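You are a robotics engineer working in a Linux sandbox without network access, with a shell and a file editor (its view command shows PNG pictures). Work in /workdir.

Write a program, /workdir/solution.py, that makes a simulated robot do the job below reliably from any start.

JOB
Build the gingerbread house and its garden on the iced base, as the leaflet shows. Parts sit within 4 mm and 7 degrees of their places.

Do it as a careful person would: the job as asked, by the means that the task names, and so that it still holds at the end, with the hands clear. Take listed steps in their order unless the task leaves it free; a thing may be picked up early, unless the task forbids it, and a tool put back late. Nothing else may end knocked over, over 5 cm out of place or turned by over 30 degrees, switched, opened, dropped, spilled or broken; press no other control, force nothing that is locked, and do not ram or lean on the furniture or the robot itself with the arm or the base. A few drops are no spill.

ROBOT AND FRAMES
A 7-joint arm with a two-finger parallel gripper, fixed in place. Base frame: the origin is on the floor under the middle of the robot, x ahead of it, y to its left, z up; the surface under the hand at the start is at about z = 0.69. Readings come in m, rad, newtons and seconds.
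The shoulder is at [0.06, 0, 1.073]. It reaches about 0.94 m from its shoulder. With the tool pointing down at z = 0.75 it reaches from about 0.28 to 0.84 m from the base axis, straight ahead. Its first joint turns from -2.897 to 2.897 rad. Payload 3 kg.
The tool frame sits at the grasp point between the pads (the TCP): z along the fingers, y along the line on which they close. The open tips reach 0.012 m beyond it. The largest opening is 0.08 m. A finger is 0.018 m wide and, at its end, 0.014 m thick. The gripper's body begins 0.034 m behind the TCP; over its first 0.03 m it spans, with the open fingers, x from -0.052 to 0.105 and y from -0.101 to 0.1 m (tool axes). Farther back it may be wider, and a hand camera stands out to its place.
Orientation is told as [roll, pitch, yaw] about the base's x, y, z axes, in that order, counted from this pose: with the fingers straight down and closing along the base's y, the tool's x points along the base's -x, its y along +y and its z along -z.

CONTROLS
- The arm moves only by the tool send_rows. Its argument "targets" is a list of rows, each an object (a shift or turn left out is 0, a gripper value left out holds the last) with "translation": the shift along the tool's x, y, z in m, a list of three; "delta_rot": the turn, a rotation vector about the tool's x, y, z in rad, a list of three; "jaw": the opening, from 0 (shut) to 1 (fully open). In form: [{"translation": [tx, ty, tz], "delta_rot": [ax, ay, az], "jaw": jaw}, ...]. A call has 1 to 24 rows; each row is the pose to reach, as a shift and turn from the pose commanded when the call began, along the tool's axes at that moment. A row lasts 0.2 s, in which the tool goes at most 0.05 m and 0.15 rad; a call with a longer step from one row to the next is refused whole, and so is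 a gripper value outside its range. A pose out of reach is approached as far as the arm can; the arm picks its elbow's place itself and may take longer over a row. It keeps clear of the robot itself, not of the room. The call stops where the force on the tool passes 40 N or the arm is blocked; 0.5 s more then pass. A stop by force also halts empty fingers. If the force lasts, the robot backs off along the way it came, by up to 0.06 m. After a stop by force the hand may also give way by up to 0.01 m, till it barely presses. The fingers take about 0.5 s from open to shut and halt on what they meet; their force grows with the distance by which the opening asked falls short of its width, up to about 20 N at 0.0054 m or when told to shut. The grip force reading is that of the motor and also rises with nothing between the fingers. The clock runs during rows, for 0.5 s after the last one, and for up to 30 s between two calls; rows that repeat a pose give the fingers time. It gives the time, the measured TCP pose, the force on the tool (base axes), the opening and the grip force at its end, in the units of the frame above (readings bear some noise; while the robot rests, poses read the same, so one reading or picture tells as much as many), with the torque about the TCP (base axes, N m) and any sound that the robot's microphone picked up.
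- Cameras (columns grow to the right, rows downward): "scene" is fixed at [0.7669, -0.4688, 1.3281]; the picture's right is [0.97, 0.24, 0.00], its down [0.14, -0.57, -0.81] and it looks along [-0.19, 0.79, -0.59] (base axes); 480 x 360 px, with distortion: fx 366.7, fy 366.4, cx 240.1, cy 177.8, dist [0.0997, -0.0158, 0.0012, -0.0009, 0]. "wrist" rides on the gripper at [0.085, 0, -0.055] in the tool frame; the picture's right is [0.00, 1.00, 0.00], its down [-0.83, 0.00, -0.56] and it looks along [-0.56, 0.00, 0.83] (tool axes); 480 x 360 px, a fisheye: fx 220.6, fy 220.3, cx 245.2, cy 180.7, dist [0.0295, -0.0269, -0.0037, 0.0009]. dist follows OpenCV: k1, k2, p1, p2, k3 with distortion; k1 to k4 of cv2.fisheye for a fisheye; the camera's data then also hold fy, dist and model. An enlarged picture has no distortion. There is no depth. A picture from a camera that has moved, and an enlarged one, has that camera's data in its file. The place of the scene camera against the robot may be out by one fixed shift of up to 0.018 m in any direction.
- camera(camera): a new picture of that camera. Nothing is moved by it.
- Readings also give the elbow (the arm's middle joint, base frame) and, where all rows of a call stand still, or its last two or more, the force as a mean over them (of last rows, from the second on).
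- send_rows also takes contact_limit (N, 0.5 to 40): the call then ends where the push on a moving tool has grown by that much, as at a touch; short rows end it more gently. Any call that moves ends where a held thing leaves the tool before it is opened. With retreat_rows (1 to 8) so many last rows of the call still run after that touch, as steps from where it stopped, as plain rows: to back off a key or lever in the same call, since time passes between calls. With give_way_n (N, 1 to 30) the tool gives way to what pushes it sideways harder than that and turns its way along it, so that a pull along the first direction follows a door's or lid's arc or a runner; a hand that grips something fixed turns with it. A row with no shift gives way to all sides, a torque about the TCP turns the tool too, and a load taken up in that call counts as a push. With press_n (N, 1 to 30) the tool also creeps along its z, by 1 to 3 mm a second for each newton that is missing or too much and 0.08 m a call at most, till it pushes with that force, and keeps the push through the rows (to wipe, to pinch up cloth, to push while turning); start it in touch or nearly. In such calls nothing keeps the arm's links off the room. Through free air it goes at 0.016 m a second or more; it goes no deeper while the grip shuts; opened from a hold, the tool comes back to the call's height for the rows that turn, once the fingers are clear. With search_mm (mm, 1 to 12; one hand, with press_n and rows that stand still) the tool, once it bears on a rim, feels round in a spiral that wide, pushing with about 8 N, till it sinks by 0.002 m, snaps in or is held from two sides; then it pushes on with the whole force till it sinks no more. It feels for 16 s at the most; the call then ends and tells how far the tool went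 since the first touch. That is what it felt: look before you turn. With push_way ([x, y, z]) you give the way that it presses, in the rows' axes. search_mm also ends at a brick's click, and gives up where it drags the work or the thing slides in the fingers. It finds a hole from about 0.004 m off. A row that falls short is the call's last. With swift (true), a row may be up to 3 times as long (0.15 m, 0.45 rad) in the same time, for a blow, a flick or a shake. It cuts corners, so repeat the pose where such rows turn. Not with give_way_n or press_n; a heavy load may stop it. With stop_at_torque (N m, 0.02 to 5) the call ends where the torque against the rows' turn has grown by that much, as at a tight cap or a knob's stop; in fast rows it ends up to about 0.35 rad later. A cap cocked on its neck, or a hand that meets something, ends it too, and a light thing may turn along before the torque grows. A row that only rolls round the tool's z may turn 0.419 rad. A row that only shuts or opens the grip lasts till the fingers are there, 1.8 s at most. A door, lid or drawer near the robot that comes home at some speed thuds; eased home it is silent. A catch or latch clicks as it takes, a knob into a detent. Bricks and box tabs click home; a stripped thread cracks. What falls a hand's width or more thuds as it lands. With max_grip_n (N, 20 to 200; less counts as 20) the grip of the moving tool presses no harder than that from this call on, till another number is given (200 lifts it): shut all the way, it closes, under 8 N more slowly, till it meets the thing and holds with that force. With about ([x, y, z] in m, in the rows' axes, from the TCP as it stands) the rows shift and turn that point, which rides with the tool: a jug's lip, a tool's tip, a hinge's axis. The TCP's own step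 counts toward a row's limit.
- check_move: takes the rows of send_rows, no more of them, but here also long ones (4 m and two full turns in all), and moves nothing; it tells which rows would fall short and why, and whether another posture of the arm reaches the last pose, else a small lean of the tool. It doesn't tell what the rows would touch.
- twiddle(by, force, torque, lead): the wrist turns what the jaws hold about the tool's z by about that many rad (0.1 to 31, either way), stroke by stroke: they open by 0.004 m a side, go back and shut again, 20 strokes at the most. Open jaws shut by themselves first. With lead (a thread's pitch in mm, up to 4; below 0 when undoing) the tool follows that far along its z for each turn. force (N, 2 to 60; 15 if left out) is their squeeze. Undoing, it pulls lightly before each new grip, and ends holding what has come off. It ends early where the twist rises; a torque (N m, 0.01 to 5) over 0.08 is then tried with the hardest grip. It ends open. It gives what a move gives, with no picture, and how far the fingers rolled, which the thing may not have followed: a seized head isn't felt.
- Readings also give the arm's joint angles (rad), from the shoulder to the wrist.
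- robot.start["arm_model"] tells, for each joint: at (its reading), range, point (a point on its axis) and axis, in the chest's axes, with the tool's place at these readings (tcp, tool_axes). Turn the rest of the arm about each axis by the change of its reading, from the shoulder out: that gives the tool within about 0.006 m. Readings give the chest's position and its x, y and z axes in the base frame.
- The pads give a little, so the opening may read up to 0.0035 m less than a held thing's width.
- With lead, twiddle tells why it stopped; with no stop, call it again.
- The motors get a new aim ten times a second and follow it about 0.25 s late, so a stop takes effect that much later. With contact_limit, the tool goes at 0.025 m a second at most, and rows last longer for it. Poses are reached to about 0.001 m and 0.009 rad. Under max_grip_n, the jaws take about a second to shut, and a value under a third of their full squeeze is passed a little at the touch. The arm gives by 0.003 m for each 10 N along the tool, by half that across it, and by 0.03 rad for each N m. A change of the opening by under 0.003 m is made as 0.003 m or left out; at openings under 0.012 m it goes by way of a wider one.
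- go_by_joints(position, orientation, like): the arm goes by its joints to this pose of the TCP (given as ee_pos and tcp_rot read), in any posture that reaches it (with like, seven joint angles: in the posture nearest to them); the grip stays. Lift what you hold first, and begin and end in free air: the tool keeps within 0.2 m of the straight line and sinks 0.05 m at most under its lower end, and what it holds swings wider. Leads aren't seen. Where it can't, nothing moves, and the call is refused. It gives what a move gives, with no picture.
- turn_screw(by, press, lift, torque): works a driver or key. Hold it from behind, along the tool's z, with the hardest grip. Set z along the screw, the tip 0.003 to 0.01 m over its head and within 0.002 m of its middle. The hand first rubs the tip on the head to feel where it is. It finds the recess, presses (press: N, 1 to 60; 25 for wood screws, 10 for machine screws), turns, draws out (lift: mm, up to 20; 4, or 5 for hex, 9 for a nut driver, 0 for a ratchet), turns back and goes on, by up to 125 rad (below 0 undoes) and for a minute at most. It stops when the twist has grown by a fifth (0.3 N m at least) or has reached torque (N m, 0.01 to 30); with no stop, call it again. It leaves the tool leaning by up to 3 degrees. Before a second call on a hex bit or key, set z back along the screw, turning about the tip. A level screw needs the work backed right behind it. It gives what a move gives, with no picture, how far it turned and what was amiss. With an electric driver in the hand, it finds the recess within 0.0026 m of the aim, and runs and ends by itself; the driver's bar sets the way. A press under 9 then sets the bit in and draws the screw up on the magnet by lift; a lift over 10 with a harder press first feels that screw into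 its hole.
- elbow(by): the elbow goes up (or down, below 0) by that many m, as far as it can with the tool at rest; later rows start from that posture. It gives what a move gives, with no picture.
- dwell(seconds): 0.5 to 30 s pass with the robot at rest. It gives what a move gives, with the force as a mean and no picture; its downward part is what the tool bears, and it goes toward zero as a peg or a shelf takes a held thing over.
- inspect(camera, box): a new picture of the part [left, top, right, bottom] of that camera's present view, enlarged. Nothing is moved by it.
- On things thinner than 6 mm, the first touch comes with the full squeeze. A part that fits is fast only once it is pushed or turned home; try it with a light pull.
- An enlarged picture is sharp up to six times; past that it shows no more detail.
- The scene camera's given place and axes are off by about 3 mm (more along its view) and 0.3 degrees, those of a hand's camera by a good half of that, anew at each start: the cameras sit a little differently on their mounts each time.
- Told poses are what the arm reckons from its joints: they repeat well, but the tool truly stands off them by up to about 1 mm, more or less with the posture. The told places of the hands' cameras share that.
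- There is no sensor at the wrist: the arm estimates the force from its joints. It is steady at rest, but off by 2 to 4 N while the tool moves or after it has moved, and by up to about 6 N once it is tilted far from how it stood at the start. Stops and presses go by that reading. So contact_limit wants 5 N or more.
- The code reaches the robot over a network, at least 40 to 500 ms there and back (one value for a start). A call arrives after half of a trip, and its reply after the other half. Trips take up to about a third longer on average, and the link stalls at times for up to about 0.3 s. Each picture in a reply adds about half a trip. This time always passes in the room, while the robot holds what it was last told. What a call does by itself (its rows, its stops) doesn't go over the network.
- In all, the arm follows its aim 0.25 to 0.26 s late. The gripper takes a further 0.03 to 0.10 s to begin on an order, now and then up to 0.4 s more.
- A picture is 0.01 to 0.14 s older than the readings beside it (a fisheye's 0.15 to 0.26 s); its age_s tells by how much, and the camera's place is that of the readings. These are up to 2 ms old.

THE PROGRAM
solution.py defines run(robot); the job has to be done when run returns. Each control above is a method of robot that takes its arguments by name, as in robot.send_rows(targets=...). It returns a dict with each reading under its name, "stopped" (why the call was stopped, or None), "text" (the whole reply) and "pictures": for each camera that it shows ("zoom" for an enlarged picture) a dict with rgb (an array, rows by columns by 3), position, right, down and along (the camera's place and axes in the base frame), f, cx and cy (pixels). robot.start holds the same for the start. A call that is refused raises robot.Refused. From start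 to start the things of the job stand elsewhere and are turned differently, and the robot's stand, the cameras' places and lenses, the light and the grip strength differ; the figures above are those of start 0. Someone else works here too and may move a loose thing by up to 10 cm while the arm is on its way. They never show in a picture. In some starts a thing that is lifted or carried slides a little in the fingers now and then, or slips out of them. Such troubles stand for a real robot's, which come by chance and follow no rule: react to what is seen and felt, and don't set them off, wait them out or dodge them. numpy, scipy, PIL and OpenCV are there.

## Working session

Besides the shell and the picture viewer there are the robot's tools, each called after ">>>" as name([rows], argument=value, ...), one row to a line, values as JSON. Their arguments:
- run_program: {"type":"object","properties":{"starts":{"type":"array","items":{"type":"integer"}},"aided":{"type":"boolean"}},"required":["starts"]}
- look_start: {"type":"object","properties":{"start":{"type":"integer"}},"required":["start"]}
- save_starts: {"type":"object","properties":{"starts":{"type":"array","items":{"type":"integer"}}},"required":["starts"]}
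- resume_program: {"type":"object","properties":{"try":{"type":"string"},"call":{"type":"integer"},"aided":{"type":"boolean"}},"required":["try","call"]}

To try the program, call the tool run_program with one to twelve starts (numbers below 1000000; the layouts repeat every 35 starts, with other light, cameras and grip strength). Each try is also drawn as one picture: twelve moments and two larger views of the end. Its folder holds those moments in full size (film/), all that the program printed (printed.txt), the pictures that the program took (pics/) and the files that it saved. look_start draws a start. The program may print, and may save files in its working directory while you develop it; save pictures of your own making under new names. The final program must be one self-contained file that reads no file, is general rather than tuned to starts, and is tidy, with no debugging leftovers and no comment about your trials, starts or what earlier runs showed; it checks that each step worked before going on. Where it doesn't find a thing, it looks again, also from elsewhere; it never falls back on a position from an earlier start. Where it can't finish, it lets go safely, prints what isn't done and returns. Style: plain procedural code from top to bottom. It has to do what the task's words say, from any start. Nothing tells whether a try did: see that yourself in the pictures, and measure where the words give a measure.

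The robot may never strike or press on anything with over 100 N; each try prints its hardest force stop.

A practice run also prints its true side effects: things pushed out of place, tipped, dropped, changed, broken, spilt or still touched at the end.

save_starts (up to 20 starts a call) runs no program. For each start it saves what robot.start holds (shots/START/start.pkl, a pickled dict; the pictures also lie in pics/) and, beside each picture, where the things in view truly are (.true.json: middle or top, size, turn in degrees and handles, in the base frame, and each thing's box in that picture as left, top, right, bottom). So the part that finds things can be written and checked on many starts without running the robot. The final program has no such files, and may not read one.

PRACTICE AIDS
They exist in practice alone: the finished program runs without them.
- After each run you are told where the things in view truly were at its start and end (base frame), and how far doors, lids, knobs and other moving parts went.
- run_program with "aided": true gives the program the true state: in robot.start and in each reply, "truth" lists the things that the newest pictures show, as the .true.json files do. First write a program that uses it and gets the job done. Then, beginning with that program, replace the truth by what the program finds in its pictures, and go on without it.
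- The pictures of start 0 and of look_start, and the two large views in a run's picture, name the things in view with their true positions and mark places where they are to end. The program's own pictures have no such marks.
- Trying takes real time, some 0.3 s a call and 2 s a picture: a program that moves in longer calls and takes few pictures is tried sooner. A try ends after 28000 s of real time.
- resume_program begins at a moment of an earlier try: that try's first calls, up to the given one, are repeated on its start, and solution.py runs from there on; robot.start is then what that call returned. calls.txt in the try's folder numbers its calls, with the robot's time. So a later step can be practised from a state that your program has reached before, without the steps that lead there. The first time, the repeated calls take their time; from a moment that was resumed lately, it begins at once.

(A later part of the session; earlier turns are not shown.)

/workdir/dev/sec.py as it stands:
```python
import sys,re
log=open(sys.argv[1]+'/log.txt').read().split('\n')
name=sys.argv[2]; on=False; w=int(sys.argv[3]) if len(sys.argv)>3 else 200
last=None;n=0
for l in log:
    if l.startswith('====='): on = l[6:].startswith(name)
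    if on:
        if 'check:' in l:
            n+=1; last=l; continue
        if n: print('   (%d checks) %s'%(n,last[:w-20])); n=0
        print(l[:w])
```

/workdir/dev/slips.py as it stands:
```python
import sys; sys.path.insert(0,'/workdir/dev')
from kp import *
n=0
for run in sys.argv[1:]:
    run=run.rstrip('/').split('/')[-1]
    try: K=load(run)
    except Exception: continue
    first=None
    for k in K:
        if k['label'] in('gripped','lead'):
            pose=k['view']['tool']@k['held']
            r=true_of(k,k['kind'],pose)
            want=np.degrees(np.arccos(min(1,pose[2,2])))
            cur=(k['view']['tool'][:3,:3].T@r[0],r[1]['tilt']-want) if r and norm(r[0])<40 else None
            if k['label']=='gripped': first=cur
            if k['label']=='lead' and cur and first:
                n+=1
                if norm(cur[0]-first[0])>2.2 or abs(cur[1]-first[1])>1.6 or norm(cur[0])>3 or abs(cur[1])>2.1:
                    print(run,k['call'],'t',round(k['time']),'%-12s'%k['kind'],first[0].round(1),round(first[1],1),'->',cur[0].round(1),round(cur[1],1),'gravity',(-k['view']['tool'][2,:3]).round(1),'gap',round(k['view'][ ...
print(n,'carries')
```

>>> run_program(starts=[36,42,53,43,44,46,48,49,50,51,54,39], aided=true)

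```text
start 36: the program ran to its end; ended at 1228 s after 886 calls; force stops 0; side effects: none; picture: runs/019_start36/film.png
truly, at the start (base frame, m): heart gable middle [0.594, 0.025, 0.762], turned -90.0 degrees; window gable middle [0.519, -0.095, 0.762], turned -90.0 degrees; house wall middle [0.459, 0.025, 0.736], turned -90.0 degrees; fence piece middle [0.389, 0.025, 0.724], turned -90.0 degrees; tree foot middle [0.604, -0.51, 0.736], turned -90.0 degrees; house wall middle [0.434, -0.095, 0.736], turned -90.0 degrees; fence piece middle [0.369, -0.095, 0.724], turned -90.0 degrees; tree foot middle [0.604, -0.6, 0.736], turned -90.0 degrees; chocolate door middle [0.609, -0.105, 0.731], turned -90.0 degrees; tree top middle [0.539, -0.51, 0.739], turned -90.0 degrees; candy post middle [0.604, -0.685, 0.737], turned -90.0 degrees; roof panel middle [0.424, -0.515, 0.714], turned -90.0 degrees; tree top middle [0.539, -0.6, 0.739], turned -90.0 degrees; candy post middle [0.539, -0.685, 0.737], turned -90.0 degrees; roof panel middle [0.424, -0.63, 0.714], turned -90.0 degrees; red gumdrop middle [0.309, -0.42, 0.716], turned -90.0 degrees
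truly, at the end (base frame, m): heart gable middle [0.544, -0.31, 0.767], turned -90.0 degrees; window gable middle [0.453, -0.31, 0.767], turned -90.0 degrees; fence piece middle [0.381, -0.22, 0.729], turned -90.0 degrees; tree foot middle [0.514, -0.41, 0.741], turned -90.0 degrees; house wall middle [0.499, -0.354, 0.741], turned 180.0 degrees; fence piece middle [0.381, -0.4, 0.729], turned -90.0 degrees; tree foot middle [0.514, -0.21, 0.741], turned -90.0 degrees; chocolate door middle [0.443, -0.31, 0.736], turned -90.0 degrees; tree top middle [0.513, -0.41, 0.757], turned 180.0 degrees; candy post middle [0.381, -0.274, 0.742], turned -28.0 degrees; roof panel middle [0.498, -0.272, 0.805], turned -90.0 degrees; tree top middle [0.514, -0.21, 0.757], turned 0.0 degrees; candy post middle [0.381, -0.346, 0.742], turned -7.0 degrees; roof panel middle [0.5, -0.348, 0.805], turned -90.0 degrees; red gumdrop middle [0.433, -0.215, 0.721], turned -122.0 degrees; yellow gumdrop middle [0.409, -0.31, 0.721], turned 156.0 degrees
The house and its garden are built.

start 42: the program ran to its end; ended at 1263 s after 799 calls; force stops 0; side effects: none; picture: runs/019_start42/film.png
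truly, at the start (base frame, m): heart gable middle [0.594, 0.075, 0.762], turned -90.0 degrees; window gable middle [0.519, -0.045, 0.762], turned -90.0 degrees; house wall middle [0.459, 0.075, 0.736], turned -90.0 degrees; fence piece middle [0.389, 0.075, 0.724], turned -90.0 degrees; tree foot middle [0.604, -0.46, 0.736], turned -90.0 degrees; house wall middle [0.434, -0.045, 0.736], turned -90.0 degrees; fence piece middle [0.369, -0.045, 0.724], turned -90.0 degrees; tree foot middle [0.604, -0.55, 0.736], turned -90.0 degrees; chocolate door middle [0.609, -0.055, 0.731], turned -90.0 degrees; tree top middle [0.539, -0.46, 0.739], turned -90.0 degrees; candy post middle [0.604, -0.635, 0.737], turned -90.0 degrees; roof panel middle [0.424, -0.465, 0.714], turned -90.0 degrees; tree top middle [0.539, -0.55, 0.739], turned -90.0 degrees; candy post middle [0.539, -0.635, 0.737], turned -90.0 degrees; roof panel middle [0.424, -0.58, 0.714], turned -90.0 degrees; red gumdrop middle [0.309, -0.37, 0.716], turned -90.0 degrees
truly, at the end (base frame, m): heart gable middle [0.544, -0.259, 0.767], turned -90.0 degrees; window gable middle [0.455, -0.259, 0.767], turned -90.0 degrees; house wall middle [0.499, -0.215, 0.741], turned -180.0 degrees; fence piece middle [0.389, 0.075, 0.724], turned -90.0 degrees; tree foot middle [0.604, -0.46, 0.736], turned -90.0 degrees; house wall middle [0.499, -0.303, 0.741], turned -180.0 degrees; fence piece middle [0.369, -0.045, 0.724], turned -90.0 degrees; tree foot middle [0.651, -0.548, 0.705], turned -124.0 degrees; chocolate door middle [0.444, -0.259, 0.736], turned -90.0 degrees; tree top middle [0.539, -0.46, 0.739], turned -90.0 degrees; candy post middle [0.604, -0.635, 0.737], turned -90.0 degrees; roof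 panel middle [0.424, -0.465, 0.714], turned -90.0 degrees; tree top middle [0.539, -0.55, 0.739], turned -90.0 degrees; candy post middle [0.539, -0.635, 0.737], turned -90.0 degrees; roof panel middle [0.424, -0.58, 0.714], turned -90.0 degrees; red gumdrop middle [0.309, -0.37, 0.716], turned -90.0 degrees
Not done: left tree foot, right tree foot, left tree top, right tree top, left roof panel, right roof panel, ridge stick, red gumdrop, yellow gumdrop, purple gumdrop, left post, right post, left fence, right fence

start 53: the program crashed; ended at 146 s after 110 calls; force stops 0; side effects: none; picture: runs/019_start53/film.png
truly, at the start (base frame, m): heart gable middle [0.332, 0.579, 0.762], turned -45.0 degrees; window gable middle [0.363, 0.441, 0.762], turned -45.0 degrees; house wall middle [0.236, 0.484, 0.736], turned -45.0 degrees; fence piece middle [0.187, 0.434, 0.724], turned -45.0 degrees; tree foot middle [0.717, 0.208, 0.736], turned -45.0 degrees; house wall middle [0.303, 0.381, 0.736], turned -45.0 degrees; fence piece middle [0.257, 0.335, 0.724], turned -45.0 degrees; tree foot middle [0.781, 0.144, 0.736], turned -45.0 degrees; chocolate door middle [0.434, 0.498, 0.731], turned -45.0 degrees; tree top middle [0.671, 0.162, 0.739], turned -45.0 degrees; candy post middle [0.841, 0.084, 0.737], turned -45.0 degrees; roof panel middle [0.593, 0.077, 0.714], turned -45.0 degrees; tree top middle [0.735, 0.098, 0.739], turned -45.0 degrees; candy post middle [0.795, 0.038, 0.737], turned -45.0 degrees; roof panel middle [0.675, -0.004, 0.714], turned -45.0 degrees; red gumdrop middle [0.445, 0.063, 0.716], turned -45.0 degrees
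truly, at the end (base frame, m): heart gable middle [0.477, 0.457, 0.717], turned 11.0 degrees; window gable middle [0.363, 0.441, 0.762], turned -45.0 degrees; house wall middle [0.236, 0.484, 0.736], turned -45.0 degrees; fence piece middle [0.187, 0.434, 0.724], turned -45.0 degrees; tree foot middle [0.717, 0.208, 0.736], turned -45.0 degrees; house wall middle [0.303, 0.381, 0.736], turned -45.0 degrees; fence piece middle [0.257, 0.335, 0.724], turned -45.0 degrees; tree foot middle [0.781, 0.144, 0.736], turned -45.0 degrees; chocolate door middle [0.428, 0.5, 0.733], turned -47.0 degrees; tree top middle [0.671, 0.162, 0.739], turned -45.0 degrees; candy post middle [0.841, 0.084, 0.737], turned -45.0 degrees; roof panel middle [0.593, 0.077, 0.714], turned -45.0 degrees; tree top middle [0.735, 0.098, 0.739], turned -45.0 degrees; candy post middle [0.795, 0.038, 0.737], turned -45.0 degrees; roof panel middle [0.675, -0.004, 0.714], turned -45.0 degrees; red gumdrop middle [0.445, 0.063, 0.716], turned -45.0 degrees
Traceback (most recent call last):
  File "solution.py", line 1503, in run
    _run(_Spy(robot))
    ~~~~^^^^^^^^^^^^^
  File "solution.py", line 1463, in run
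    if not do_step(name, kind, place):
           ~~~~~~~^^^^^^^^^^^^^^^^^^^
  File "solution.py", line 1414, in do_step
    part = find_again(kind, place, last_seen)
  File "solution.py", line 1375, in find_again
    survey(spots, [kind], True)
    ~~~~~~^^^^^^^^^^^^^^^^^^^^^
  File "solution.py", line 1143, in survey
    search(views, wanted, fallen)
    ~~~~~~^^^^^^^^^^^^^^^^^^^^^^^
  File "solution.py", line 826, in search
    for score, pose in [spot for rest in rests(kind, lying) for spot in candidates(volume, cells, kind, rest)]:
                                                                        ~~~~~~~~~~^^^^^^^^^^^^^^^^^^^^^^^^^^^
  File "solution.py", line 697, in candidates
    column = volume[np.unique((core[:, 2] / 6).round().astype(int))].mean(0)
             ~~~~~~^^^^^^^^^^^^^^^^^^^^^^^^^^^^^^^^^^^^^^^^^^^^^^^^^
IndexError: index 21 is out of bounds for axis 0 with size 21

start 43: the program ran to its end; ended at 1278 s after 818 calls; force stops 0; side effects: none; picture: runs/019_start43/film.png
truly, at the start (base frame, m): heart gable middle [0.438, 0.473, 0.762], turned -45.0 degrees; window gable middle [0.47, 0.335, 0.762], turned -45.0 degrees; house wall middle [0.342, 0.378, 0.736], turned -45.0 degrees; fence piece middle [0.293, 0.328, 0.724], turned -45.0 degrees; tree foot middle [0.823, 0.102, 0.736], turned -45.0 degrees; house wall middle [0.409, 0.275, 0.736], turned -45.0 degrees; fence piece middle [0.363, 0.229, 0.724], turned -45.0 degrees; tree foot middle [0.887, 0.038, 0.736], turned -45.0 degrees; chocolate door middle [0.54, 0.392, 0.731], turned -45.0 degrees; tree top middle [0.777, 0.056, 0.739], turned -45.0 degrees; candy post middle [0.947, -0.022, 0.737], turned -45.0 degrees; roof panel middle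 [0.699, -0.029, 0.714], turned -45.0 degrees; tree top middle [0.841, -0.008, 0.739], turned -45.0 degrees; candy post middle [0.901, -0.068, 0.737], turned -45.0 degrees; roof panel middle [0.781, -0.11, 0.714], turned -45.0 degrees; red gumdrop middle [0.551, -0.043, 0.716], turned -45.0 degrees
truly, at the end (base frame, m): heart gable middle [0.639, 0.201, 0.767], turned -45.0 degrees; window gable middle [0.576, 0.137, 0.767], turned -45.0 degrees; fence piece middle [0.461, 0.15, 0.729], turned -45.0 degrees; tree foot middle [0.689, 0.109, 0.741], turned -45.0 degrees; house wall middle [0.638, 0.138, 0.741], turned -135.0 degrees; fence piece middle [0.587, 0.022, 0.729], turned -45.0 degrees; tree foot middle [0.547, 0.251, 0.741], turned -45.0 degrees; chocolate door middle [0.568, 0.13, 0.736], turned -45.0 degrees; tree top middle [0.689, 0.11, 0.757], turned -135.0 degrees; candy post middle [0.498, 0.111, 0.742], turned 24.0 degrees; roof panel middle [0.581, 0.196, 0.805], turned -45.0 degrees; tree top middle [0.547, 0.25, 0.757], turned 45.0 degrees; candy post middle [0.55, 0.06, 0.742], turned 25.0 degrees; roof panel middle [0.634, 0.141, 0.805], turned -45.0 degrees; red gumdrop middle [0.495, 0.191, 0.721], turned -73.0 degrees; yellow gumdrop middle [0.543, 0.105, 0.721], turned -125.0 degrees
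The house and its garden are built.

start 44: the program ran to its end; ended at 1198 s after 868 calls; force stops 0; side effects: none; picture: runs/019_start44/film.png
truly, at the start (base frame, m): heart gable middle [0.508, -0.332, 0.762], turned -135.0 degrees; window gable middle [0.371, -0.363, 0.762], turned -135.0 degrees; house wall middle [0.413, -0.236, 0.736], turned -135.0 degrees; fence piece middle [0.363, -0.187, 0.724], turned -135.0 degrees; tree foot middle [0.137, -0.717, 0.736], turned -135.0 degrees; house wall middle [0.31, -0.303, 0.736], turned -135.0 degrees; fence piece middle [0.264, -0.257, 0.724], turned -135.0 degrees; tree foot middle [0.074, -0.781, 0.736], turned -135.0 degrees; chocolate door middle [0.427, -0.434, 0.731], turned -135.0 degrees; tree top middle [0.091, -0.671, 0.739], turned -135.0 degrees; candy post middle [0.013, -0.841, 0.737], turned -135.0 degrees; roof panel middle [0.006, -0.593, 0.714], turned -135.0 degrees; tree top middle [0.028, -0.735, 0.739], turned -135.0 degrees; candy post middle [-0.033, -0.795, 0.737], turned -135.0 degrees; roof panel middle [-0.075, -0.675, 0.714], turned -135.0 degrees; red gumdrop middle [-0.008, -0.445, 0.716], turned -135.0 degrees
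truly, at the end (base frame, m): heart gable middle [0.236, -0.533, 0.767], turned -135.0 degrees; window gable middle [0.172, -0.469, 0.767], turned -135.0 degrees; fence piece middle [0.185, -0.354, 0.729], turned -135.0 degrees; tree foot middle [0.144, -0.583, 0.741], turned -135.0 degrees; house wall middle [0.236, -0.47, 0.741], turned 135.0 degrees; fence piece middle [0.057, -0.481, 0.729], turned -135.0 degrees; tree foot middle [0.285, -0.441, 0.741], turned -135.0 degrees; chocolate door middle [0.165, -0.462, 0.736], turned -135.0 degrees; tree top middle [0.144, -0.583, 0.757], turned 135.0 degrees; candy post middle [0.095, -0.443, 0.742], turned -61.0 degrees; roof panel middle [0.231, -0.475, 0.805], turned -135.0 degrees; tree top middle [0.286, -0.441, 0.757], turned 134.0 degrees; candy post middle [0.146, -0.392, 0.742], turned -59.0 degrees; roof panel middle [0.177, -0.528, 0.805], turned -135.0 degrees; red gumdrop middle [0.226, -0.388, 0.721], turned -177.0 degrees; yellow gumdrop middle [0.14, -0.438, 0.721], turned -74.0 degrees
The house and its garden are built.

start 46: the program ran to its end; ended at 1271 s after 885 calls; force stops 0; side effects: none; picture: runs/019_start46/film.png
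truly, at the start (base frame, m): heart gable middle [0.402, 0.65, 0.762], turned -45.0 degrees; window gable middle [0.434, 0.512, 0.762], turned -45.0 degrees; house wall middle [0.307, 0.554, 0.736], turned -45.0 degrees; fence piece middle [0.257, 0.505, 0.724], turned -45.0 degrees; tree foot middle [0.788, 0.279, 0.736], turned -45.0 degrees; house wall middle [0.374, 0.452, 0.736], turned -45.0 degrees; fence piece middle [0.328, 0.406, 0.724], turned -45.0 degrees; tree foot middle [0.851, 0.215, 0.736], turned -45.0 degrees; chocolate door middle [0.505, 0.569, 0.731], turned -45.0 degrees; tree top middle [0.742, 0.233, 0.739], turned -45.0 degrees; candy post middle [0.911, 0.155, 0.737], turned -45.0 degrees; roof panel middle [0.664, 0.148, 0.714], turned -45.0 degrees; tree top middle [0.805, 0.169, 0.739], turned -45.0 degrees; candy post middle [0.865, 0.109, 0.737], turned -45.0 degrees; roof panel middle [0.745, 0.067, 0.714], turned -45.0 degrees; red gumdrop middle [0.515, 0.134, 0.716], turned -45.0 degrees
truly, at the end (base frame, m): heart gable middle [0.604, 0.378, 0.767], turned -45.0 degrees; window gable middle [0.54, 0.314, 0.767], turned -45.0 degrees; fence piece middle [0.552, 0.199, 0.729], turned -45.0 degrees; tree foot middle [0.653, 0.286, 0.741], turned -45.0 degrees; house wall middle [0.604, 0.315, 0.741], turned -135.0 degrees; fence piece middle [0.425, 0.326, 0.729], turned -45.0 degrees; tree foot middle [0.512, 0.427, 0.741], turned -45.0 degrees; chocolate door middle [0.533, 0.307, 0.736], turned -45.0 degrees; tree top middle [0.653, 0.286, 0.757], turned -134.0 degrees; candy post middle [0.463, 0.288, 0.742], turned -78.0 degrees; roof panel middle [0.545, 0.373, 0.805], turned -45.0 degrees; tree top middle [0.512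, 0.426, 0.757], turned -135.0 degrees; candy post middle [0.514, 0.237, 0.742], turned 46.0 degrees; roof panel middle [0.599, 0.319, 0.805], turned -45.0 degrees; red gumdrop middle [0.459, 0.367, 0.721], turned -110.0 degrees; yellow gumdrop middle [0.508, 0.282, 0.721], turned -15.0 degrees
The house and its garden are built.

start 48: the program ran to its end; ended at 1151 s after 879 calls; force stops 0; side effects: none; picture: runs/019_start48/film.png
truly, at the start (base frame, m): heart gable middle [0.438, 0.544, 0.762], turned -45.0 degrees; window gable middle [0.47, 0.406, 0.762], turned -45.0 degrees; house wall middle [0.342, 0.448, 0.736], turned -45.0 degrees; fence piece middle [0.293, 0.399, 0.724], turned -45.0 degrees; tree foot middle [0.823, 0.173, 0.736], turned -45.0 degrees; house wall middle [0.409, 0.346, 0.736], turned -45.0 degrees; fence piece middle [0.363, 0.3, 0.724], turned -45.0 degrees; tree foot middle [0.887, 0.109, 0.736], turned -45.0 degrees; chocolate door middle [0.54, 0.462, 0.731], turned -45.0 degrees; tree top middle [0.777, 0.127, 0.739], turned -45.0 degrees; candy post middle [0.947, 0.049, 0.737], turned -45.0 degrees; roof panel middle [0.699, 0.042, 0.714], turned -45.0 degrees; tree top middle [0.841, 0.063, 0.739], turned -45.0 degrees; candy post middle [0.901, 0.003, 0.737], turned -45.0 degrees; roof panel middle [0.781, -0.04, 0.714], turned -45.0 degrees; red gumdrop middle [0.551, 0.028, 0.716], turned -45.0 degrees
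truly, at the end (base frame, m): heart gable middle [0.639, 0.272, 0.767], turned -45.0 degrees; window gable middle [0.575, 0.208, 0.767], turned -45.0 degrees; fence piece middle [0.588, 0.093, 0.729], turned -45.0 degrees; tree foot middle [0.689, 0.18, 0.741], turned -45.0 degrees; house wall middle [0.639, 0.209, 0.741], turned -135.0 degrees; fence piece middle [0.46, 0.22, 0.729], turned -45.0 degrees; tree foot middle [0.547, 0.321, 0.741], turned -45.0 degrees; chocolate door middle [0.568, 0.201, 0.736], turned -45.0 degrees; tree top middle [0.689, 0.18, 0.757], turned -135.0 degrees; candy post middle [0.499, 0.181, 0.742], turned 22.0 degrees; roof panel middle [0.58, 0.267, 0.805], turned -45.0 degrees; tree top middle [0.548, 0.321, 0.757], turned 45.0 degrees; candy post middle [0.549, 0.131, 0.742], turned 37.0 degrees; roof panel middle [0.634, 0.212, 0.805], turned -45.0 degrees; red gumdrop middle [0.494, 0.261, 0.721], turned -105.0 degrees; yellow gumdrop middle [0.543, 0.176, 0.721], turned 117.0 degrees
The house and its garden are built.

start 49: the program ran to its end; ended at 1086 s after 820 calls; force stops 0; side effects: none; picture: runs/019_start49/film.png
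truly, at the start (base frame, m): heart gable middle [0.402, 0.579, 0.762], turned -45.0 degrees; window gable middle [0.434, 0.441, 0.762], turned -45.0 degrees; house wall middle [0.307, 0.484, 0.736], turned -45.0 degrees; fence piece middle [0.257, 0.434, 0.724], turned -45.0 degrees; tree foot middle [0.788, 0.208, 0.736], turned -45.0 degrees; house wall middle [0.374, 0.381, 0.736], turned -45.0 degrees; fence piece middle [0.328, 0.335, 0.724], turned -45.0 degrees; tree foot middle [0.851, 0.144, 0.736], turned -45.0 degrees; chocolate door middle [0.505, 0.498, 0.731], turned -45.0 degrees; tree top middle [0.742, 0.162, 0.739], turned -45.0 degrees; candy post middle [0.911, 0.084, 0.737], turned -45.0 degrees; roof panel middle [0.664, 0.077, 0.714], turned -45.0 degrees; tree top middle [0.805, 0.098, 0.739], turned -45.0 degrees; candy post middle [0.865, 0.038, 0.737], turned -45.0 degrees; roof panel middle [0.745, -0.004, 0.714], turned -45.0 degrees; red gumdrop middle [0.515, 0.063, 0.716], turned -45.0 degrees
truly, at the end (base frame, m): heart gable middle [0.604, 0.307, 0.767], turned -45.0 degrees; window gable middle [0.54, 0.243, 0.767], turned -45.0 degrees; fence piece middle [0.425, 0.255, 0.729], turned -45.0 degrees; tree foot middle [0.653, 0.215, 0.741], turned -45.0 degrees; house wall middle [0.603, 0.244, 0.741], turned -135.0 degrees; fence piece middle [0.552, 0.129, 0.729], turned -45.0 degrees; tree foot middle [0.512, 0.356, 0.741], turned -45.0 degrees; chocolate door middle [0.533, 0.236, 0.736], turned -45.0 degrees; tree top middle [0.653, 0.216, 0.757], turned -135.0 degrees; candy post middle [0.514, 0.167, 0.742], turned 35.0 degrees; roof panel middle [0.545, 0.302, 0.805], turned -45.0 degrees; tree top middle [0.512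, 0.357, 0.757], turned 45.0 degrees; candy post middle [0.463, 0.217, 0.742], turned 14.0 degrees; roof panel middle [0.599, 0.248, 0.805], turned -45.0 degrees; red gumdrop middle [0.459, 0.296, 0.721], turned -117.0 degrees; yellow gumdrop middle [0.508, 0.211, 0.721], turned 30.0 degrees
The house and its garden are built.

start 50: the program ran to its end; ended at 1097 s after 847 calls; force stops 0; side effects: none; picture: runs/019_start50/film.png
truly, at the start (base frame, m): heart gable middle [0.402, 0.579, 0.762], turned -45.0 degrees; window gable middle [0.434, 0.441, 0.762], turned -45.0 degrees; house wall middle [0.307, 0.484, 0.736], turned -45.0 degrees; fence piece middle [0.257, 0.434, 0.724], turned -45.0 degrees; tree foot middle [0.788, 0.208, 0.736], turned -45.0 degrees; house wall middle [0.374, 0.381, 0.736], turned -45.0 degrees; fence piece middle [0.328, 0.335, 0.724], turned -45.0 degrees; tree foot middle [0.851, 0.144, 0.736], turned -45.0 degrees; chocolate door middle [0.505, 0.498, 0.731], turned -45.0 degrees; tree top middle [0.742, 0.162, 0.739], turned -45.0 degrees; candy post middle [0.911, 0.084, 0.737], turned -45.0 degrees; roof panel middle [0.664, 0.077, 0.714], turned -45.0 degrees; tree top middle [0.805, 0.098, 0.739], turned -45.0 degrees; candy post middle [0.865, 0.038, 0.737], turned -45.0 degrees; roof panel middle [0.745, -0.004, 0.714], turned -45.0 degrees; red gumdrop middle [0.515, 0.063, 0.716], turned -45.0 degrees
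truly, at the end (base frame, m): heart gable middle [0.604, 0.307, 0.767], turned -45.0 degrees; window gable middle [0.54, 0.243, 0.767], turned -45.0 degrees; fence piece middle [0.425, 0.255, 0.729], turned -45.0 degrees; tree foot middle [0.654, 0.215, 0.741], turned -45.0 degrees; house wall middle [0.603, 0.244, 0.741], turned -135.0 degrees; fence piece middle [0.552, 0.128, 0.729], turned -45.0 degrees; tree foot middle [0.512, 0.357, 0.741], turned -45.0 degrees; chocolate door middle [0.533, 0.236, 0.736], turned -45.0 degrees; tree top middle [0.512, 0.357, 0.757], turned -135.0 degrees; candy post middle [0.514, 0.166, 0.742], turned 30.0 degrees; roof panel middle [0.599, 0.248, 0.805], turned -45.0 degrees; tree top middle [0.654, 0.216, 0.757], turned -135.0 degrees; candy post middle [0.463, 0.217, 0.742], turned 15.0 degrees; roof panel middle [0.545, 0.302, 0.805], turned -45.0 degrees; red gumdrop middle [0.459, 0.297, 0.721], turned -123.0 degrees; yellow gumdrop middle [0.508, 0.211, 0.721], turned -75.0 degrees
The house and its garden are built.

start 51: the program ran to its end; ended at 1508 s after 980 calls; force stops 0; side effects: none; picture: runs/019_start51/film.png
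truly, at the start (base frame, m): heart gable middle [0.402, 0.579, 0.762], turned -45.0 degrees; window gable middle [0.434, 0.441, 0.762], turned -45.0 degrees; house wall middle [0.307, 0.484, 0.736], turned -45.0 degrees; fence piece middle [0.257, 0.434, 0.724], turned -45.0 degrees; tree foot middle [0.788, 0.208, 0.736], turned -45.0 degrees; house wall middle [0.374, 0.381, 0.736], turned -45.0 degrees; fence piece middle [0.328, 0.335, 0.724], turned -45.0 degrees; tree foot middle [0.851, 0.144, 0.736], turned -45.0 degrees; chocolate door middle [0.505, 0.498, 0.731], turned -45.0 degrees; tree top middle [0.742, 0.162, 0.739], turned -45.0 degrees; candy post middle [0.911, 0.084, 0.737], turned -45.0 degrees; roof panel middle [0.664, 0.077, 0.714], turned -45.0 degrees; tree top middle [0.805, 0.098, 0.739], turned -45.0 degrees; candy post middle [0.865, 0.038, 0.737], turned -45.0 degrees; roof panel middle [0.745, -0.004, 0.714], turned -45.0 degrees; red gumdrop middle [0.515, 0.063, 0.716], turned -45.0 degrees
truly, at the end (base frame, m): heart gable middle [0.604, 0.307, 0.767], turned -45.0 degrees; window gable middle [0.541, 0.243, 0.767], turned -45.0 degrees; fence piece middle [0.425, 0.255, 0.729], turned -45.0 degrees; tree foot middle [0.653, 0.215, 0.741], turned -45.0 degrees; house wall middle [0.541, 0.306, 0.741], turned -135.0 degrees; fence piece middle [0.553, 0.128, 0.729], turned -45.0 degrees; tree foot middle [0.512, 0.356, 0.741], turned -45.0 degrees; chocolate door middle [0.533, 0.236, 0.736], turned 135.0 degrees; tree top middle [0.652, 0.214, 0.757], turned -135.0 degrees; candy post middle [0.514, 0.166, 0.742], turned 24.0 degrees; roof panel middle [0.599, 0.247, 0.805], turned -45.0 degrees; tree top middle [0.512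, 0.356, 0.757], turned 45.0 degrees; candy post middle [0.463, 0.217, 0.742], turned 18.0 degrees; roof panel middle [0.545, 0.302, 0.805], turned -45.0 degrees; red gumdrop middle [0.459, 0.297, 0.721], turned -119.0 degrees; yellow gumdrop middle [0.509, 0.212, 0.721], turned -61.0 degrees
The house and its garden are built.

start 54: the program ran to its end; ended at 580 s after 388 calls; force stops 0; side effects: none; picture: runs/019_start54/film.png
truly, at the start (base frame, m): heart gable middle [0.19, 0.721, 0.762], turned -45.0 degrees; window gable middle [0.222, 0.583, 0.762], turned -45.0 degrees; house wall middle [0.095, 0.625, 0.736], turned -45.0 degrees; fence piece middle [0.045, 0.576, 0.724], turned -45.0 degrees; tree foot middle [0.576, 0.349, 0.736], turned -45.0 degrees; house wall middle [0.162, 0.523, 0.736], turned -45.0 degrees; fence piece middle [0.116, 0.477, 0.724], turned -45.0 degrees; tree foot middle [0.639, 0.286, 0.736], turned -45.0 degrees; chocolate door middle [0.293, 0.639, 0.731], turned -45.0 degrees; tree top middle [0.53, 0.303, 0.739], turned -45.0 degrees; candy post middle [0.699, 0.226, 0.737], turned -45.0 degrees; roof panel middle [0.452, 0.218, 0.714], turned -45.0 degrees; tree top middle [0.593, 0.24, 0.739], turned -45.0 degrees; candy post middle [0.653, 0.18, 0.737], turned -45.0 degrees; roof panel middle [0.533, 0.137, 0.714], turned -45.0 degrees; red gumdrop middle [0.303, 0.204, 0.716], turned -45.0 degrees
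truly, at the end (base frame, m): heart gable middle [0.391, 0.448, 0.767], turned -45.0 degrees; window gable middle [0.328, 0.384, 0.767], turned -45.0 degrees; house wall middle [0.391, 0.386, 0.741], turned -135.0 degrees; fence piece middle [0.045, 0.576, 0.724], turned -45.0 degrees; tree foot middle [0.576, 0.349, 0.736], turned -45.0 degrees; house wall middle [0.328, 0.448, 0.741], turned 45.0 degrees; fence piece middle [0.116, 0.477, 0.724], turned -45.0 degrees; tree foot middle [0.639, 0.286, 0.736], turned -45.0 degrees; chocolate door middle [0.32, 0.377, 0.736], turned -44.0 degrees; tree top middle [0.53, 0.303, 0.739], turned -45.0 degrees; candy post middle [0.699, 0.226, 0.737], turned -45.0 degrees; roof panel middle [0.452, 0.218, 0.714], turned -45.0 degrees; tree top middle [0.593, 0.24, 0.739], turned -45.0 degrees; candy post middle [0.653, 0.18, 0.737], turned -45.0 degrees; roof panel middle [0.533, 0.137, 0.714], turned -45.0 degrees; red gumdrop middle [0.303, 0.204, 0.716], turned -45.0 degrees
Not done: door, left tree foot, right tree foot, left tree top, right tree top, left roof panel, right roof panel, ridge stick, red gumdrop, yellow gumdrop, purple gumdrop, left post, right post, left fence, right fence

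start 39: the program ran to its end; ended at 1400 s after 828 calls; force stops 0; side effects: none; picture: runs/019_start39/film.png
truly, at the start (base frame, m): heart gable middle [0.594, 0.075, 0.762], turned -90.0 degrees; window gable middle [0.519, -0.045, 0.762], turned -90.0 degrees; house wall middle [0.459, 0.075, 0.736], turned -90.0 degrees; fence piece middle [0.389, 0.075, 0.724], turned -90.0 degrees; tree foot middle [0.604, -0.46, 0.736], turned -90.0 degrees; house wall middle [0.434, -0.045, 0.736], turned -90.0 degrees; fence piece middle [0.369, -0.045, 0.724], turned -90.0 degrees; tree foot middle [0.604, -0.55, 0.736], turned -90.0 degrees; chocolate door middle [0.609, -0.055, 0.731], turned -90.0 degrees; tree top middle [0.539, -0.46, 0.739], turned -90.0 degrees; candy post middle [0.604, -0.635, 0.737], turned -90.0 degrees; roof panel middle [0.424, -0.465, 0.714], turned -90.0 degrees; tree top middle [0.539, -0.55, 0.739], turned -90.0 degrees; candy post middle [0.539, -0.635, 0.737], turned -90.0 degrees; roof panel middle [0.424, -0.58, 0.714], turned -90.0 degrees; red gumdrop middle [0.309, -0.37, 0.716], turned -90.0 degrees
truly, at the end (base frame, m): heart gable middle [0.544, -0.26, 0.767], turned -90.0 degrees; window gable middle [0.453, -0.26, 0.767], turned -90.0 degrees; house wall middle [0.499, -0.305, 0.741], turned 180.0 degrees; fence piece middle [0.381, -0.17, 0.729], turned -90.0 degrees; tree foot middle [0.514, -0.36, 0.741], turned -90.0 degrees; fence piece middle [0.38, -0.35, 0.729], turned -90.0 degrees; tree foot middle [0.514, -0.16, 0.741], turned -90.0 degrees; chocolate door middle [0.443, -0.26, 0.736], turned -90.0 degrees; tree top middle [0.514, -0.36, 0.757], turned 180.0 degrees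; candy post middle [0.381, -0.296, 0.742], turned -19.0 degrees; roof panel middle [0.498, -0.298, 0.805], turned -90.0 degrees; tree top middle [0.513, -0.16, 0.757], turned 180.0 degrees; candy post middle [0.381, -0.224, 0.742], turned -28.0 degrees; roof panel middle [0.498, -0.222, 0.805], turned -90.0 degrees; red gumdrop middle [0.434, -0.165, 0.721], turned -130.0 degrees; yellow gumdrop middle [0.409, -0.26, 0.721], turned 178.0 degrees
The house and its garden are built.
```

```bash
cd /workdir; python3 dev/sec.py runs/019_start54 'door' 170 | head -70
```

```text
===== door 0 343.8
unwind [ 1.    0.07 -0.08  2.56 -0.38  0.3   0.8 ] [ 355.  398. 1060.] [1.072, -0.248, -0.11, 2.443, -0.229, 0.724, 0.646]
unwound [ 310.  337. 1073.] [0.916, -0.391, 0.016, 2.477, 0.005, 1.051, -0.791]
plan 1 20.2 [10.   5.8] 28 [ 0. 11. 34.] [286. 632. 735. 223.  30.   0.] [313. 369. 740. 225.  30.   0.] final
look 1 [0.79] [ 0.51  0.81  0.   -0.   -0.   46.  ]
plan 1 19.4 [10.   5.8] 28 [ 0. 11. 34.] [285. 631. 735. 225.  30.   0.] [313. 369. 740. 225.  30.   0.] final
there 0.92 91
grip [ 0.58  0.73 -0.49  2.   -9.    3.  ] 26.8 [1.457, 0.888, -0.335, 1.831, -0.981, -0.017, -1.642]
carried 26.700000000000003 [0.942, 0.377, -0.003, 2.436, -2.751, 0.192, -0.25]
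base [0.11 0.78 0.   0.   0.   1.  ] 245 245
lower (0, 0) [ 0.4 -0.  -0.3] False [0.0, -1.3, 2.6] 26.700000000000003
unwind [ 0.79  0.41  0.12  2.43 -2.67  0.22 -0.38] [ 302.  358. 1060.] [1.44, -0.583, -0.508, 2.761, -0.77, 0.503, -2.379]
unwound [ 296.  348. 1073.] [0.956, -0.387, 0.017, 2.473, 0.007, 1.056, -0.792]
base [ 0.15  0.28  0.    0.   -0.   -1.  ] 317 318
stands 2 0.66 34 4.7
===== door 1 408.1
unwind [ 1.44  0.25 -0.46  2.59 -0.04  0.09  0.5 ] [ 346.  393. 1060.] [1.562, -0.33, -0.583, 2.464, -0.426, 0.759, 0.726]
unwound [ 307.  340. 1073.] [0.923, -0.386, 0.017, 2.47, 0.009, 1.061, -0.792]
look 4 [0.4] [  0.27   2.59  -0.95  45.   -15.    13.  ]
door [0.23, 0.22, 0.19, 0.18, 0.17, 0.15, 0.15, 0.15]
door [0.2, 0.18, 0.17, 0.17, 0.14, 0.13, 0.13, 0.12]
door [0.29, 0.21, 0.2, 0.14, 0.14, 0.12, 0.1, 0.09]
real 751.3765857219696 sim 579.3
```

```bash
cd /workdir; python3 dev/sec.py runs/019_start42 'left tree foot' 170 | head -90; echo; cat runs/019_start53/log.txt | tail -14 | cut -c1-200
```

```text
===== left tree foot 0 484.1
unwind [-0.1   0.26 -0.49  2.58 -0.05  0.11  0.55] [ 458. -286. 1060.] [0.031, -0.318, -0.611, 2.445, -0.442, 0.771, 0.773]
unwound [ 401. -245. 1073.] [-0.632, -0.387, 0.009, 2.471, 0.002, 1.059, -0.785]
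plan 1 4.2 [ 7.5 10. ] 6 [ 0.  0. 45.] [ 606. -549.  746.   90.   24.    0.] [ 514. -159.  751.   90.   24.    0.] final
look 1 [0.98] [-0.49 -1.4  -0.    0.   -0.    0.  ]
plan 1 3.5 [ 7.7 10. ] 6 [ 0.  0. 45.] [ 604. -549.  746.   90.   24.    0.] [ 514. -159.  751.   90.   24.    0.] final
there 0.97 139
grip [-1.13  0.26  0.56  3.   -7.    4.  ] 5.6 [-0.67, 1.075, -0.127, 1.335, -0.431, 0.494, -1.93]
carried 5.3 [-0.169, 0.394, -0.147, 2.407, -1.023, 0.393, -0.906]
base [-0.36  0.46  0.   -0.    0.   -0.  ] 163 165
  #309 send_rows: stopped in row 3: the force on the tool changed by as much a {}
lower (0, 0) [ 1.6 -0.  38.9] True [-1.5, -1.6, 3.9] 5.3
  #314 send_rows: stopped in row 13: the force on the tool changed by as much  {}
lower (0, -6) [-5.8 -0.1 42.8] True [-0.5, -0.5, 3.8] 5.3
  #317 send_rows: stopped in row 8: the force on the tool changed by as much a {}
lower (0.0, 0) [ 0.3  0.6 39.4] True [-0.2, -1.2, 2.7] 5.3
  #321 send_rows: stopped in row 6: the force on the tool changed by as much a {}
lower (-1.1, 0) [ 0.2  1.1 39.5] True [-0.1, -1.1, 2.2] 5.3
  #328 send_rows: stopped in row 6: the force on the tool changed by as much a {}
lower (1.1, 0) [ 0.8 -1.4 39. ] True [-0.6, 0.4, 3.8] 5.3
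  #331 send_rows: stopped in row 3: the force on the tool changed by as much a {}
lower (-0.55, -1) [-1.2  0.8 39.7] True [0.1, -1.4, 2.4] 5.3
  #336 send_rows: stopped in row 4: the force on the tool changed by as much a {}
lower (-0.55, 1) [ 1.   1.  39.7] True [-1.4, -1.3, 2.8] 5.3
  #340 send_rows: stopped in row 6: the force on the tool changed by as much a {}
lower (0.55, -1) [-0.5 -0.8 39.2] True [0.7, -1.1, 2.4] 5.3
  #344 send_rows: stopped in row 6: the force on the tool changed by as much a {}
lower (0.55, 1) [ 1.3 -0.5 39.1] True [-0.7, -1.6, 1.9] 5.3
  #351 send_rows: stopped in row 6: the force on the tool changed by as much a {}
lower (-1.6500000000000001, -1) [-0.7  1.9 39.9] True [-0.8, -0.5, 3.1] 5.3
  #356 send_rows: stopped in row 6: the force on the tool changed by as much a {}
lower (-1.6500000000000001, 1) [ 1.6  1.9 39.8] True [-1.4, -1.6, 4.1] 5.3
  #359 send_rows: stopped in row 4: the force on the tool changed by as much a {}
lower (1.6500000000000001, -1) [-0.7 -1.8 39.2] True [0.2, 0.2, 2.7] 5.3
  #363 send_rows: stopped in row 6: the force on the tool changed by as much a {}
lower (1.6500000000000001, 1) [ 1.6 -2.2 38.8] True [-0.5, -1.8, 3.6] 5.3
  #366 send_rows: stopped in row 5: the force on the tool changed by as much a {}
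lower (0.0, -2) [-1.6  0.3 39.5] True [0.0, -0.8, 3.6] 5.3
  #373 send_rows: stopped in row 6: the force on the tool changed by as much a {}
lower (0.0, 2) [ 1.9 -0.1 39.5] True [-1.0, -0.4, 1.6] 5.3
  #378 send_rows: stopped in row 5: the force on the tool changed by as much a {}
lower (-2.2, 0) [-0.1  2.3 39.9] True [-0.4, -2.2, 2.4] 5.3
  #385 send_rows: stopped in row 7: the force on the tool changed by as much a {}
lower (2.2, 0) [ 1.  -2.8 38.8] True [-2.2, -0.7, 3.3] 5.3
  #388 send_rows: stopped in row 5: the force on the tool changed by as much a {}
lower (-1.1, -2) [-1.7  0.7 39.8] True [-0.3, -2.7, 4.2] 5.3
  #392 send_rows: stopped in row 4: the force on the tool changed by as much a {}
lower (-1.1, 2) [ 3.3  1.3 43.1] True [-0.7, -2.7, 2.4] 5.3
  #399 send_rows: stopped in row 6: the force on the tool changed by as much a {}
lower (1.1, -2) [-2.7 -1.1 43. ] True [-0.6, -0.1, 2.8] 5.3
  #402 send_rows: stopped in row 8: the force on the tool changed by as much a {}
lower (1.1, 2) [ 1.8 -1.2 39.4] True [-2.6, -1.9, 3.2] 5.3
NOT IN
base [-0.89  0.62  0.   -0.    0.    1.  ] 287 287
carried 5.3 [-0.197, 0.394, -0.12, 2.403, -1.021, 0.403, -0.922]
  #410 send_rows: stopped in row 2: the force on the tool changed by as much a {}
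lower (0, 0) [ 1.4  0.1 39.2] True [-0.8, -2.2, 5.4] 5.3
  #417 send_rows: stopped in row 13: the force on the tool changed by as much  {}
lower (0, -6) [-5.9  0.4 42.8] True [-1.3, 0.7, 2.4] 5.3
  #424 send_rows: stopped in row 9: the force on the tool changed by as much a {}
lower (0.0, 0) [ 0.5  0.9 39.5] True [-1.8, -1.8, 3.9] 5.3
  #431 send_rows: stopped in row 6: the force on the tool changed by as much a {}
lower (-1.1, 0) [ 0.3  1.2 39.6] True [-1.0, -0.8, 3.9] 5.3
  #436 send_rows: stopped in row 6: the force on the tool changed by as much a {}
lower (1.1, 0) [ 0.4 -1.1 38.9] True [-1.3, -0.1, 2.9] 5.3
  #443 send_rows: stopped in row 4: the force on the tool changed by as much a {}
lower (-0.55, -1) [-1.4  0.7 39.9] True [1.0, -2.0, 1.8] 5.3
  #448 send_rows: stopped in row 6: the force on the tool changed by as much a {}
lower (-0.55, 1) [ 1.9  0.8 39.5] True [-2.7, -0.8, 3.2] 5.3
  #451 send_rows: stopped in row 6: the force on the tool changed by as much a {}
lower (0.55, -1) [-1.2 -1.  38.8] True [-1.0, -1.2, 3.5] 5.3
  #457 send_rows: stopped in row 4: the force on the tool changed by as much a {}
lower (0.55, 1) [ 1.1 -0.8 39.3] True [-1.5, -0.6, 1.3] 5.3
  #461 send_rows: stopped in row 5: the force on the tool changed by as much a {}
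lower (-1.6500000000000001, -1) [-0.6  1.9 40.1] True [1.3, -0.7, 3.2] 5.3
  #465 send_rows: stopped in row 5: the force on the tool changed by as much a {}
lower (-1.6500000000000001, 1) [ 1.3  1.9 39.8] True [0.1, -1.6, 1.4] 5.3
  #472 send_rows: stopped in row 5: the force on the tool changed by as much a {}
lower (1.6500000000000001, -1) [-0.6 -2.2 38.9] True [-0.3, -1.7, 2.9] 5.3
  #477 send_rows: stopped in row 4: the force on the tool changed by as much a {}
lower (1.6500000000000001, 1) [ 1.5 -1.2 39.3] True [-1.3, -1.9, 1.4] 5.3
  #483 send_rows: stopped in row 6: the force on the tool changed by as much a {}
lower (0.0, -2) [-0.9  0.4 39.5] True [0.6, -0.5, 2.8] 5.3
  #488 send_rows: stopped in row 7: the force on the tool changed by as much a {}
lower (0.0, 2) [ 2.7 -0.7 39.2] True [-1.4, -0.5, 3.0] 5.3
  #493 send_rows: stopped in row 5: the force on the tool changed by as much a {}
lower (-2.2, 0) [ 0.2  2.1 40. ] True [-0.2, -0.8, 2.6] 5.3
  #498 send_rows: stopped in row 7: the force on the tool changed by as much a {}
lower (2.2, 0) [ 0.6 -2.2 38.9] True [-0.1, 0.1, 4.0] 5.3
  #501 send_rows: stopped in row 5: the force on the tool changed by as much a {}

===== heart gable 0 59.4
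unwind [ 1.06  0.28  0.33  2.07 -0.37  0.99 -0.74] [ 200.  535. 1059.] [1.03, 0.117, 0.368, 1.941, -0.269, 1.255, -0.852]
unwound [ 166.  407. 1073.] [1.3, -0.386, 0.014, 2.47, 0.009, 1.059, -0.789]
plan 1 0.1 [7.5 7.5] 8 [ 0.  0. 92.] [333. 579. 794. 135.   0.   0.] [533. 307. 799. 135.   0.   0.] final
look 1 [1.0] [-0.79 -0.5   0.    0.   -0.    1.  ]
plan 1 0.0 [7.5 7.5] 8 [ 0.  0. 92.] [332. 579. 794. 135.   0.   0.] [533. 307. 799. 135.   0.   0.] final
there 0.99 160
grip [-0.17 -0.08 -0.7   3.    3.   -5.  ] 7.3 [1.058, 0.681, 0.079, 1.847, -0.093, 0.616, -1.166]
  #75 send_rows: stopped in row 10: the held thing left the tool; the command {}
LOST 98.9 [-49.  54. 139.]
===== heart gable 1 102.6
unwind [ 0.64  0.3   0.02  2.17 -0.01  0.66 -1.69] [ 505.  348. 1060.] [0.618, 0.058, 0.047, 2.026, -0.003, 1.052, -1.695]
unwound [ 391.  259. 1073.] [0.649, -0.389, 0.014, 2.471, 0.005, 1.056, -0.791]
look 4 [0.05] [ 0.93  2.04  0.64 30.   23.   -3.  ]
```

```bash
cd /workdir; grep -v -e '^lower' -e 'stopped in row' runs/019_start42/log.txt | sed -n '/left tree foot 0/,$p' | cut -c1-190 | head -70; python3 dev/slips.py 019_start42 019_start53 2>&1 | head -20
```

```text
===== left tree foot 0 484.1
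unwind [-0.1   0.26 -0.49  2.58 -0.05  0.11  0.55] [ 458. -286. 1060.] [0.031, -0.318, -0.611, 2.445, -0.442, 0.771, 0.773]
unwound [ 401. -245. 1073.] [-0.632, -0.387, 0.009, 2.471, 0.002, 1.059, -0.785]
plan 1 4.2 [ 7.5 10. ] 6 [ 0.  0. 45.] [ 606. -549.  746.   90.   24.    0.] [ 514. -159.  751.   90.   24.    0.] final
look 1 [0.98] [-0.49 -1.4  -0.    0.   -0.    0.  ]
plan 1 3.5 [ 7.7 10. ] 6 [ 0.  0. 45.] [ 604. -549.  746.   90.   24.    0.] [ 514. -159.  751.   90.   24.    0.] final
there 0.97 139
grip [-1.13  0.26  0.56  3.   -7.    4.  ] 5.6 [-0.67, 1.075, -0.127, 1.335, -0.431, 0.494, -1.93]
carried 5.3 [-0.169, 0.394, -0.147, 2.407, -1.023, 0.393, -0.906]
base [-0.36  0.46  0.   -0.    0.   -0.  ] 163 165
NOT IN
base [-0.89  0.62  0.   -0.    0.    1.  ] 287 287
carried 5.3 [-0.197, 0.394, -0.12, 2.403, -1.021, 0.403, -0.922]
NOT IN
carried 5.3 [-0.675, 0.997, -0.115, 1.381, -0.421, 0.525, -1.96]
NOT IN
carried 5.3 [-0.684, 0.991, -0.105, 1.388, -0.442, 0.525, -1.939]
NOT IN
===== left tree foot 1 1158.1
unwind [-0.68  0.89 -0.09  1.47 -0.47  0.55 -1.93] [ 603. -533. 1060.] [-0.71, 0.545, -0.014, 1.414, -0.372, 0.939, -2.114]
unwound [ 359. -294. 1073.] [-0.796, -0.391, 0.019, 2.475, 0.007, 1.054, -0.792]
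  #764 check: row 1 (row 1: the arm is stretched; short by 0.05 m and 0.768 rad; no clear postur
tree foot [0.83, 0.74, 0.55, 0.23, 0.19, 0.09, 0.09, 0.07]
found [[-0.01  1.   -0.01]] [269. 125. -17.]
===== left tree foot 2 1188.5
unwind [-0.62  0.8   0.17  1.38 -0.84  1.11 -1.18] [ 662. -427. 1059.] [-0.602, 0.63, 0.185, 1.265, -0.742, 1.33, -1.368]
unwound [ 403. -243. 1073.] [-0.613, -0.387, -0.003, 2.471, 0.0, 1.058, -0.787]
look 4 [0.92, 0.15] [ -0.24   1.86  -0.11 -11.     7.    13.  ]
unwind [-0.96  0.87  0.22  1.29  0.04  0.83 -0.89] [ 618. -547. 1060.] [-0.953, 0.703, 0.213, 1.133, 0.058, 1.138, -0.852]
unwound [ 360. -294. 1073.] [-0.833, -0.391, 0.054, 2.473, 0.023, 1.054, -0.806]
no plan 0
no plan 0
no plan 0
no plan 0
no plan 0
no plan 0
stops [21.9, 20.7, 10.2, 10.9, 10.8, 11.5, 15.1, 15.7, 11.4, 12.1, 10.1, 10.8, 8.6, 9.7, 9.2, 10.3, 12.4, 13.4, 34.4, 35.1, 12.5, 13.2, 23.6, 24.4, 9.0, 10.7, 16.4, 16.9, 16.0, 16.5]
no plan 0
no plan 0
no plan 0
no plan 0
no plan 0
no plan 0
no plan 0
no plan 0
no plan 0
no plan 0
no plan 0
no plan 0
no plan 0
no plan 0
no plan 0
drags 0
===== left tree foot 3 1232.5
real 1808.3675904273987 sim 1262.2
019_start42 305 t 525 tree foot    [ 0.7  0.3 -0.2] -0.3 -> [-14.   -0.4  23. ] 12.7 gravity [-0.4  0.   0.9] gap 5.3
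019_start42 407 t 668 tree foot    [ 0.7  0.3 -0.2] -0.3 -> [-14.6  -0.6  22.7] 13.7 gravity [-0.4 -0.   0.9] gap 5.3
019_start42 519 t 825 tree foot    [ 0.7  0.3 -0.2] -0.3 -> [-15.4   0.2  21.4] 17.0 gravity [-0.4 -0.   0.9] gap 5.3
019_start42 632 t 984 tree foot    [ 0.7  0.3 -0.2] -0.3 -> [-16.8   0.2  20.5] 19.8 gravity [-0.4  0.   0.9] gap 5.3
9 carries
```

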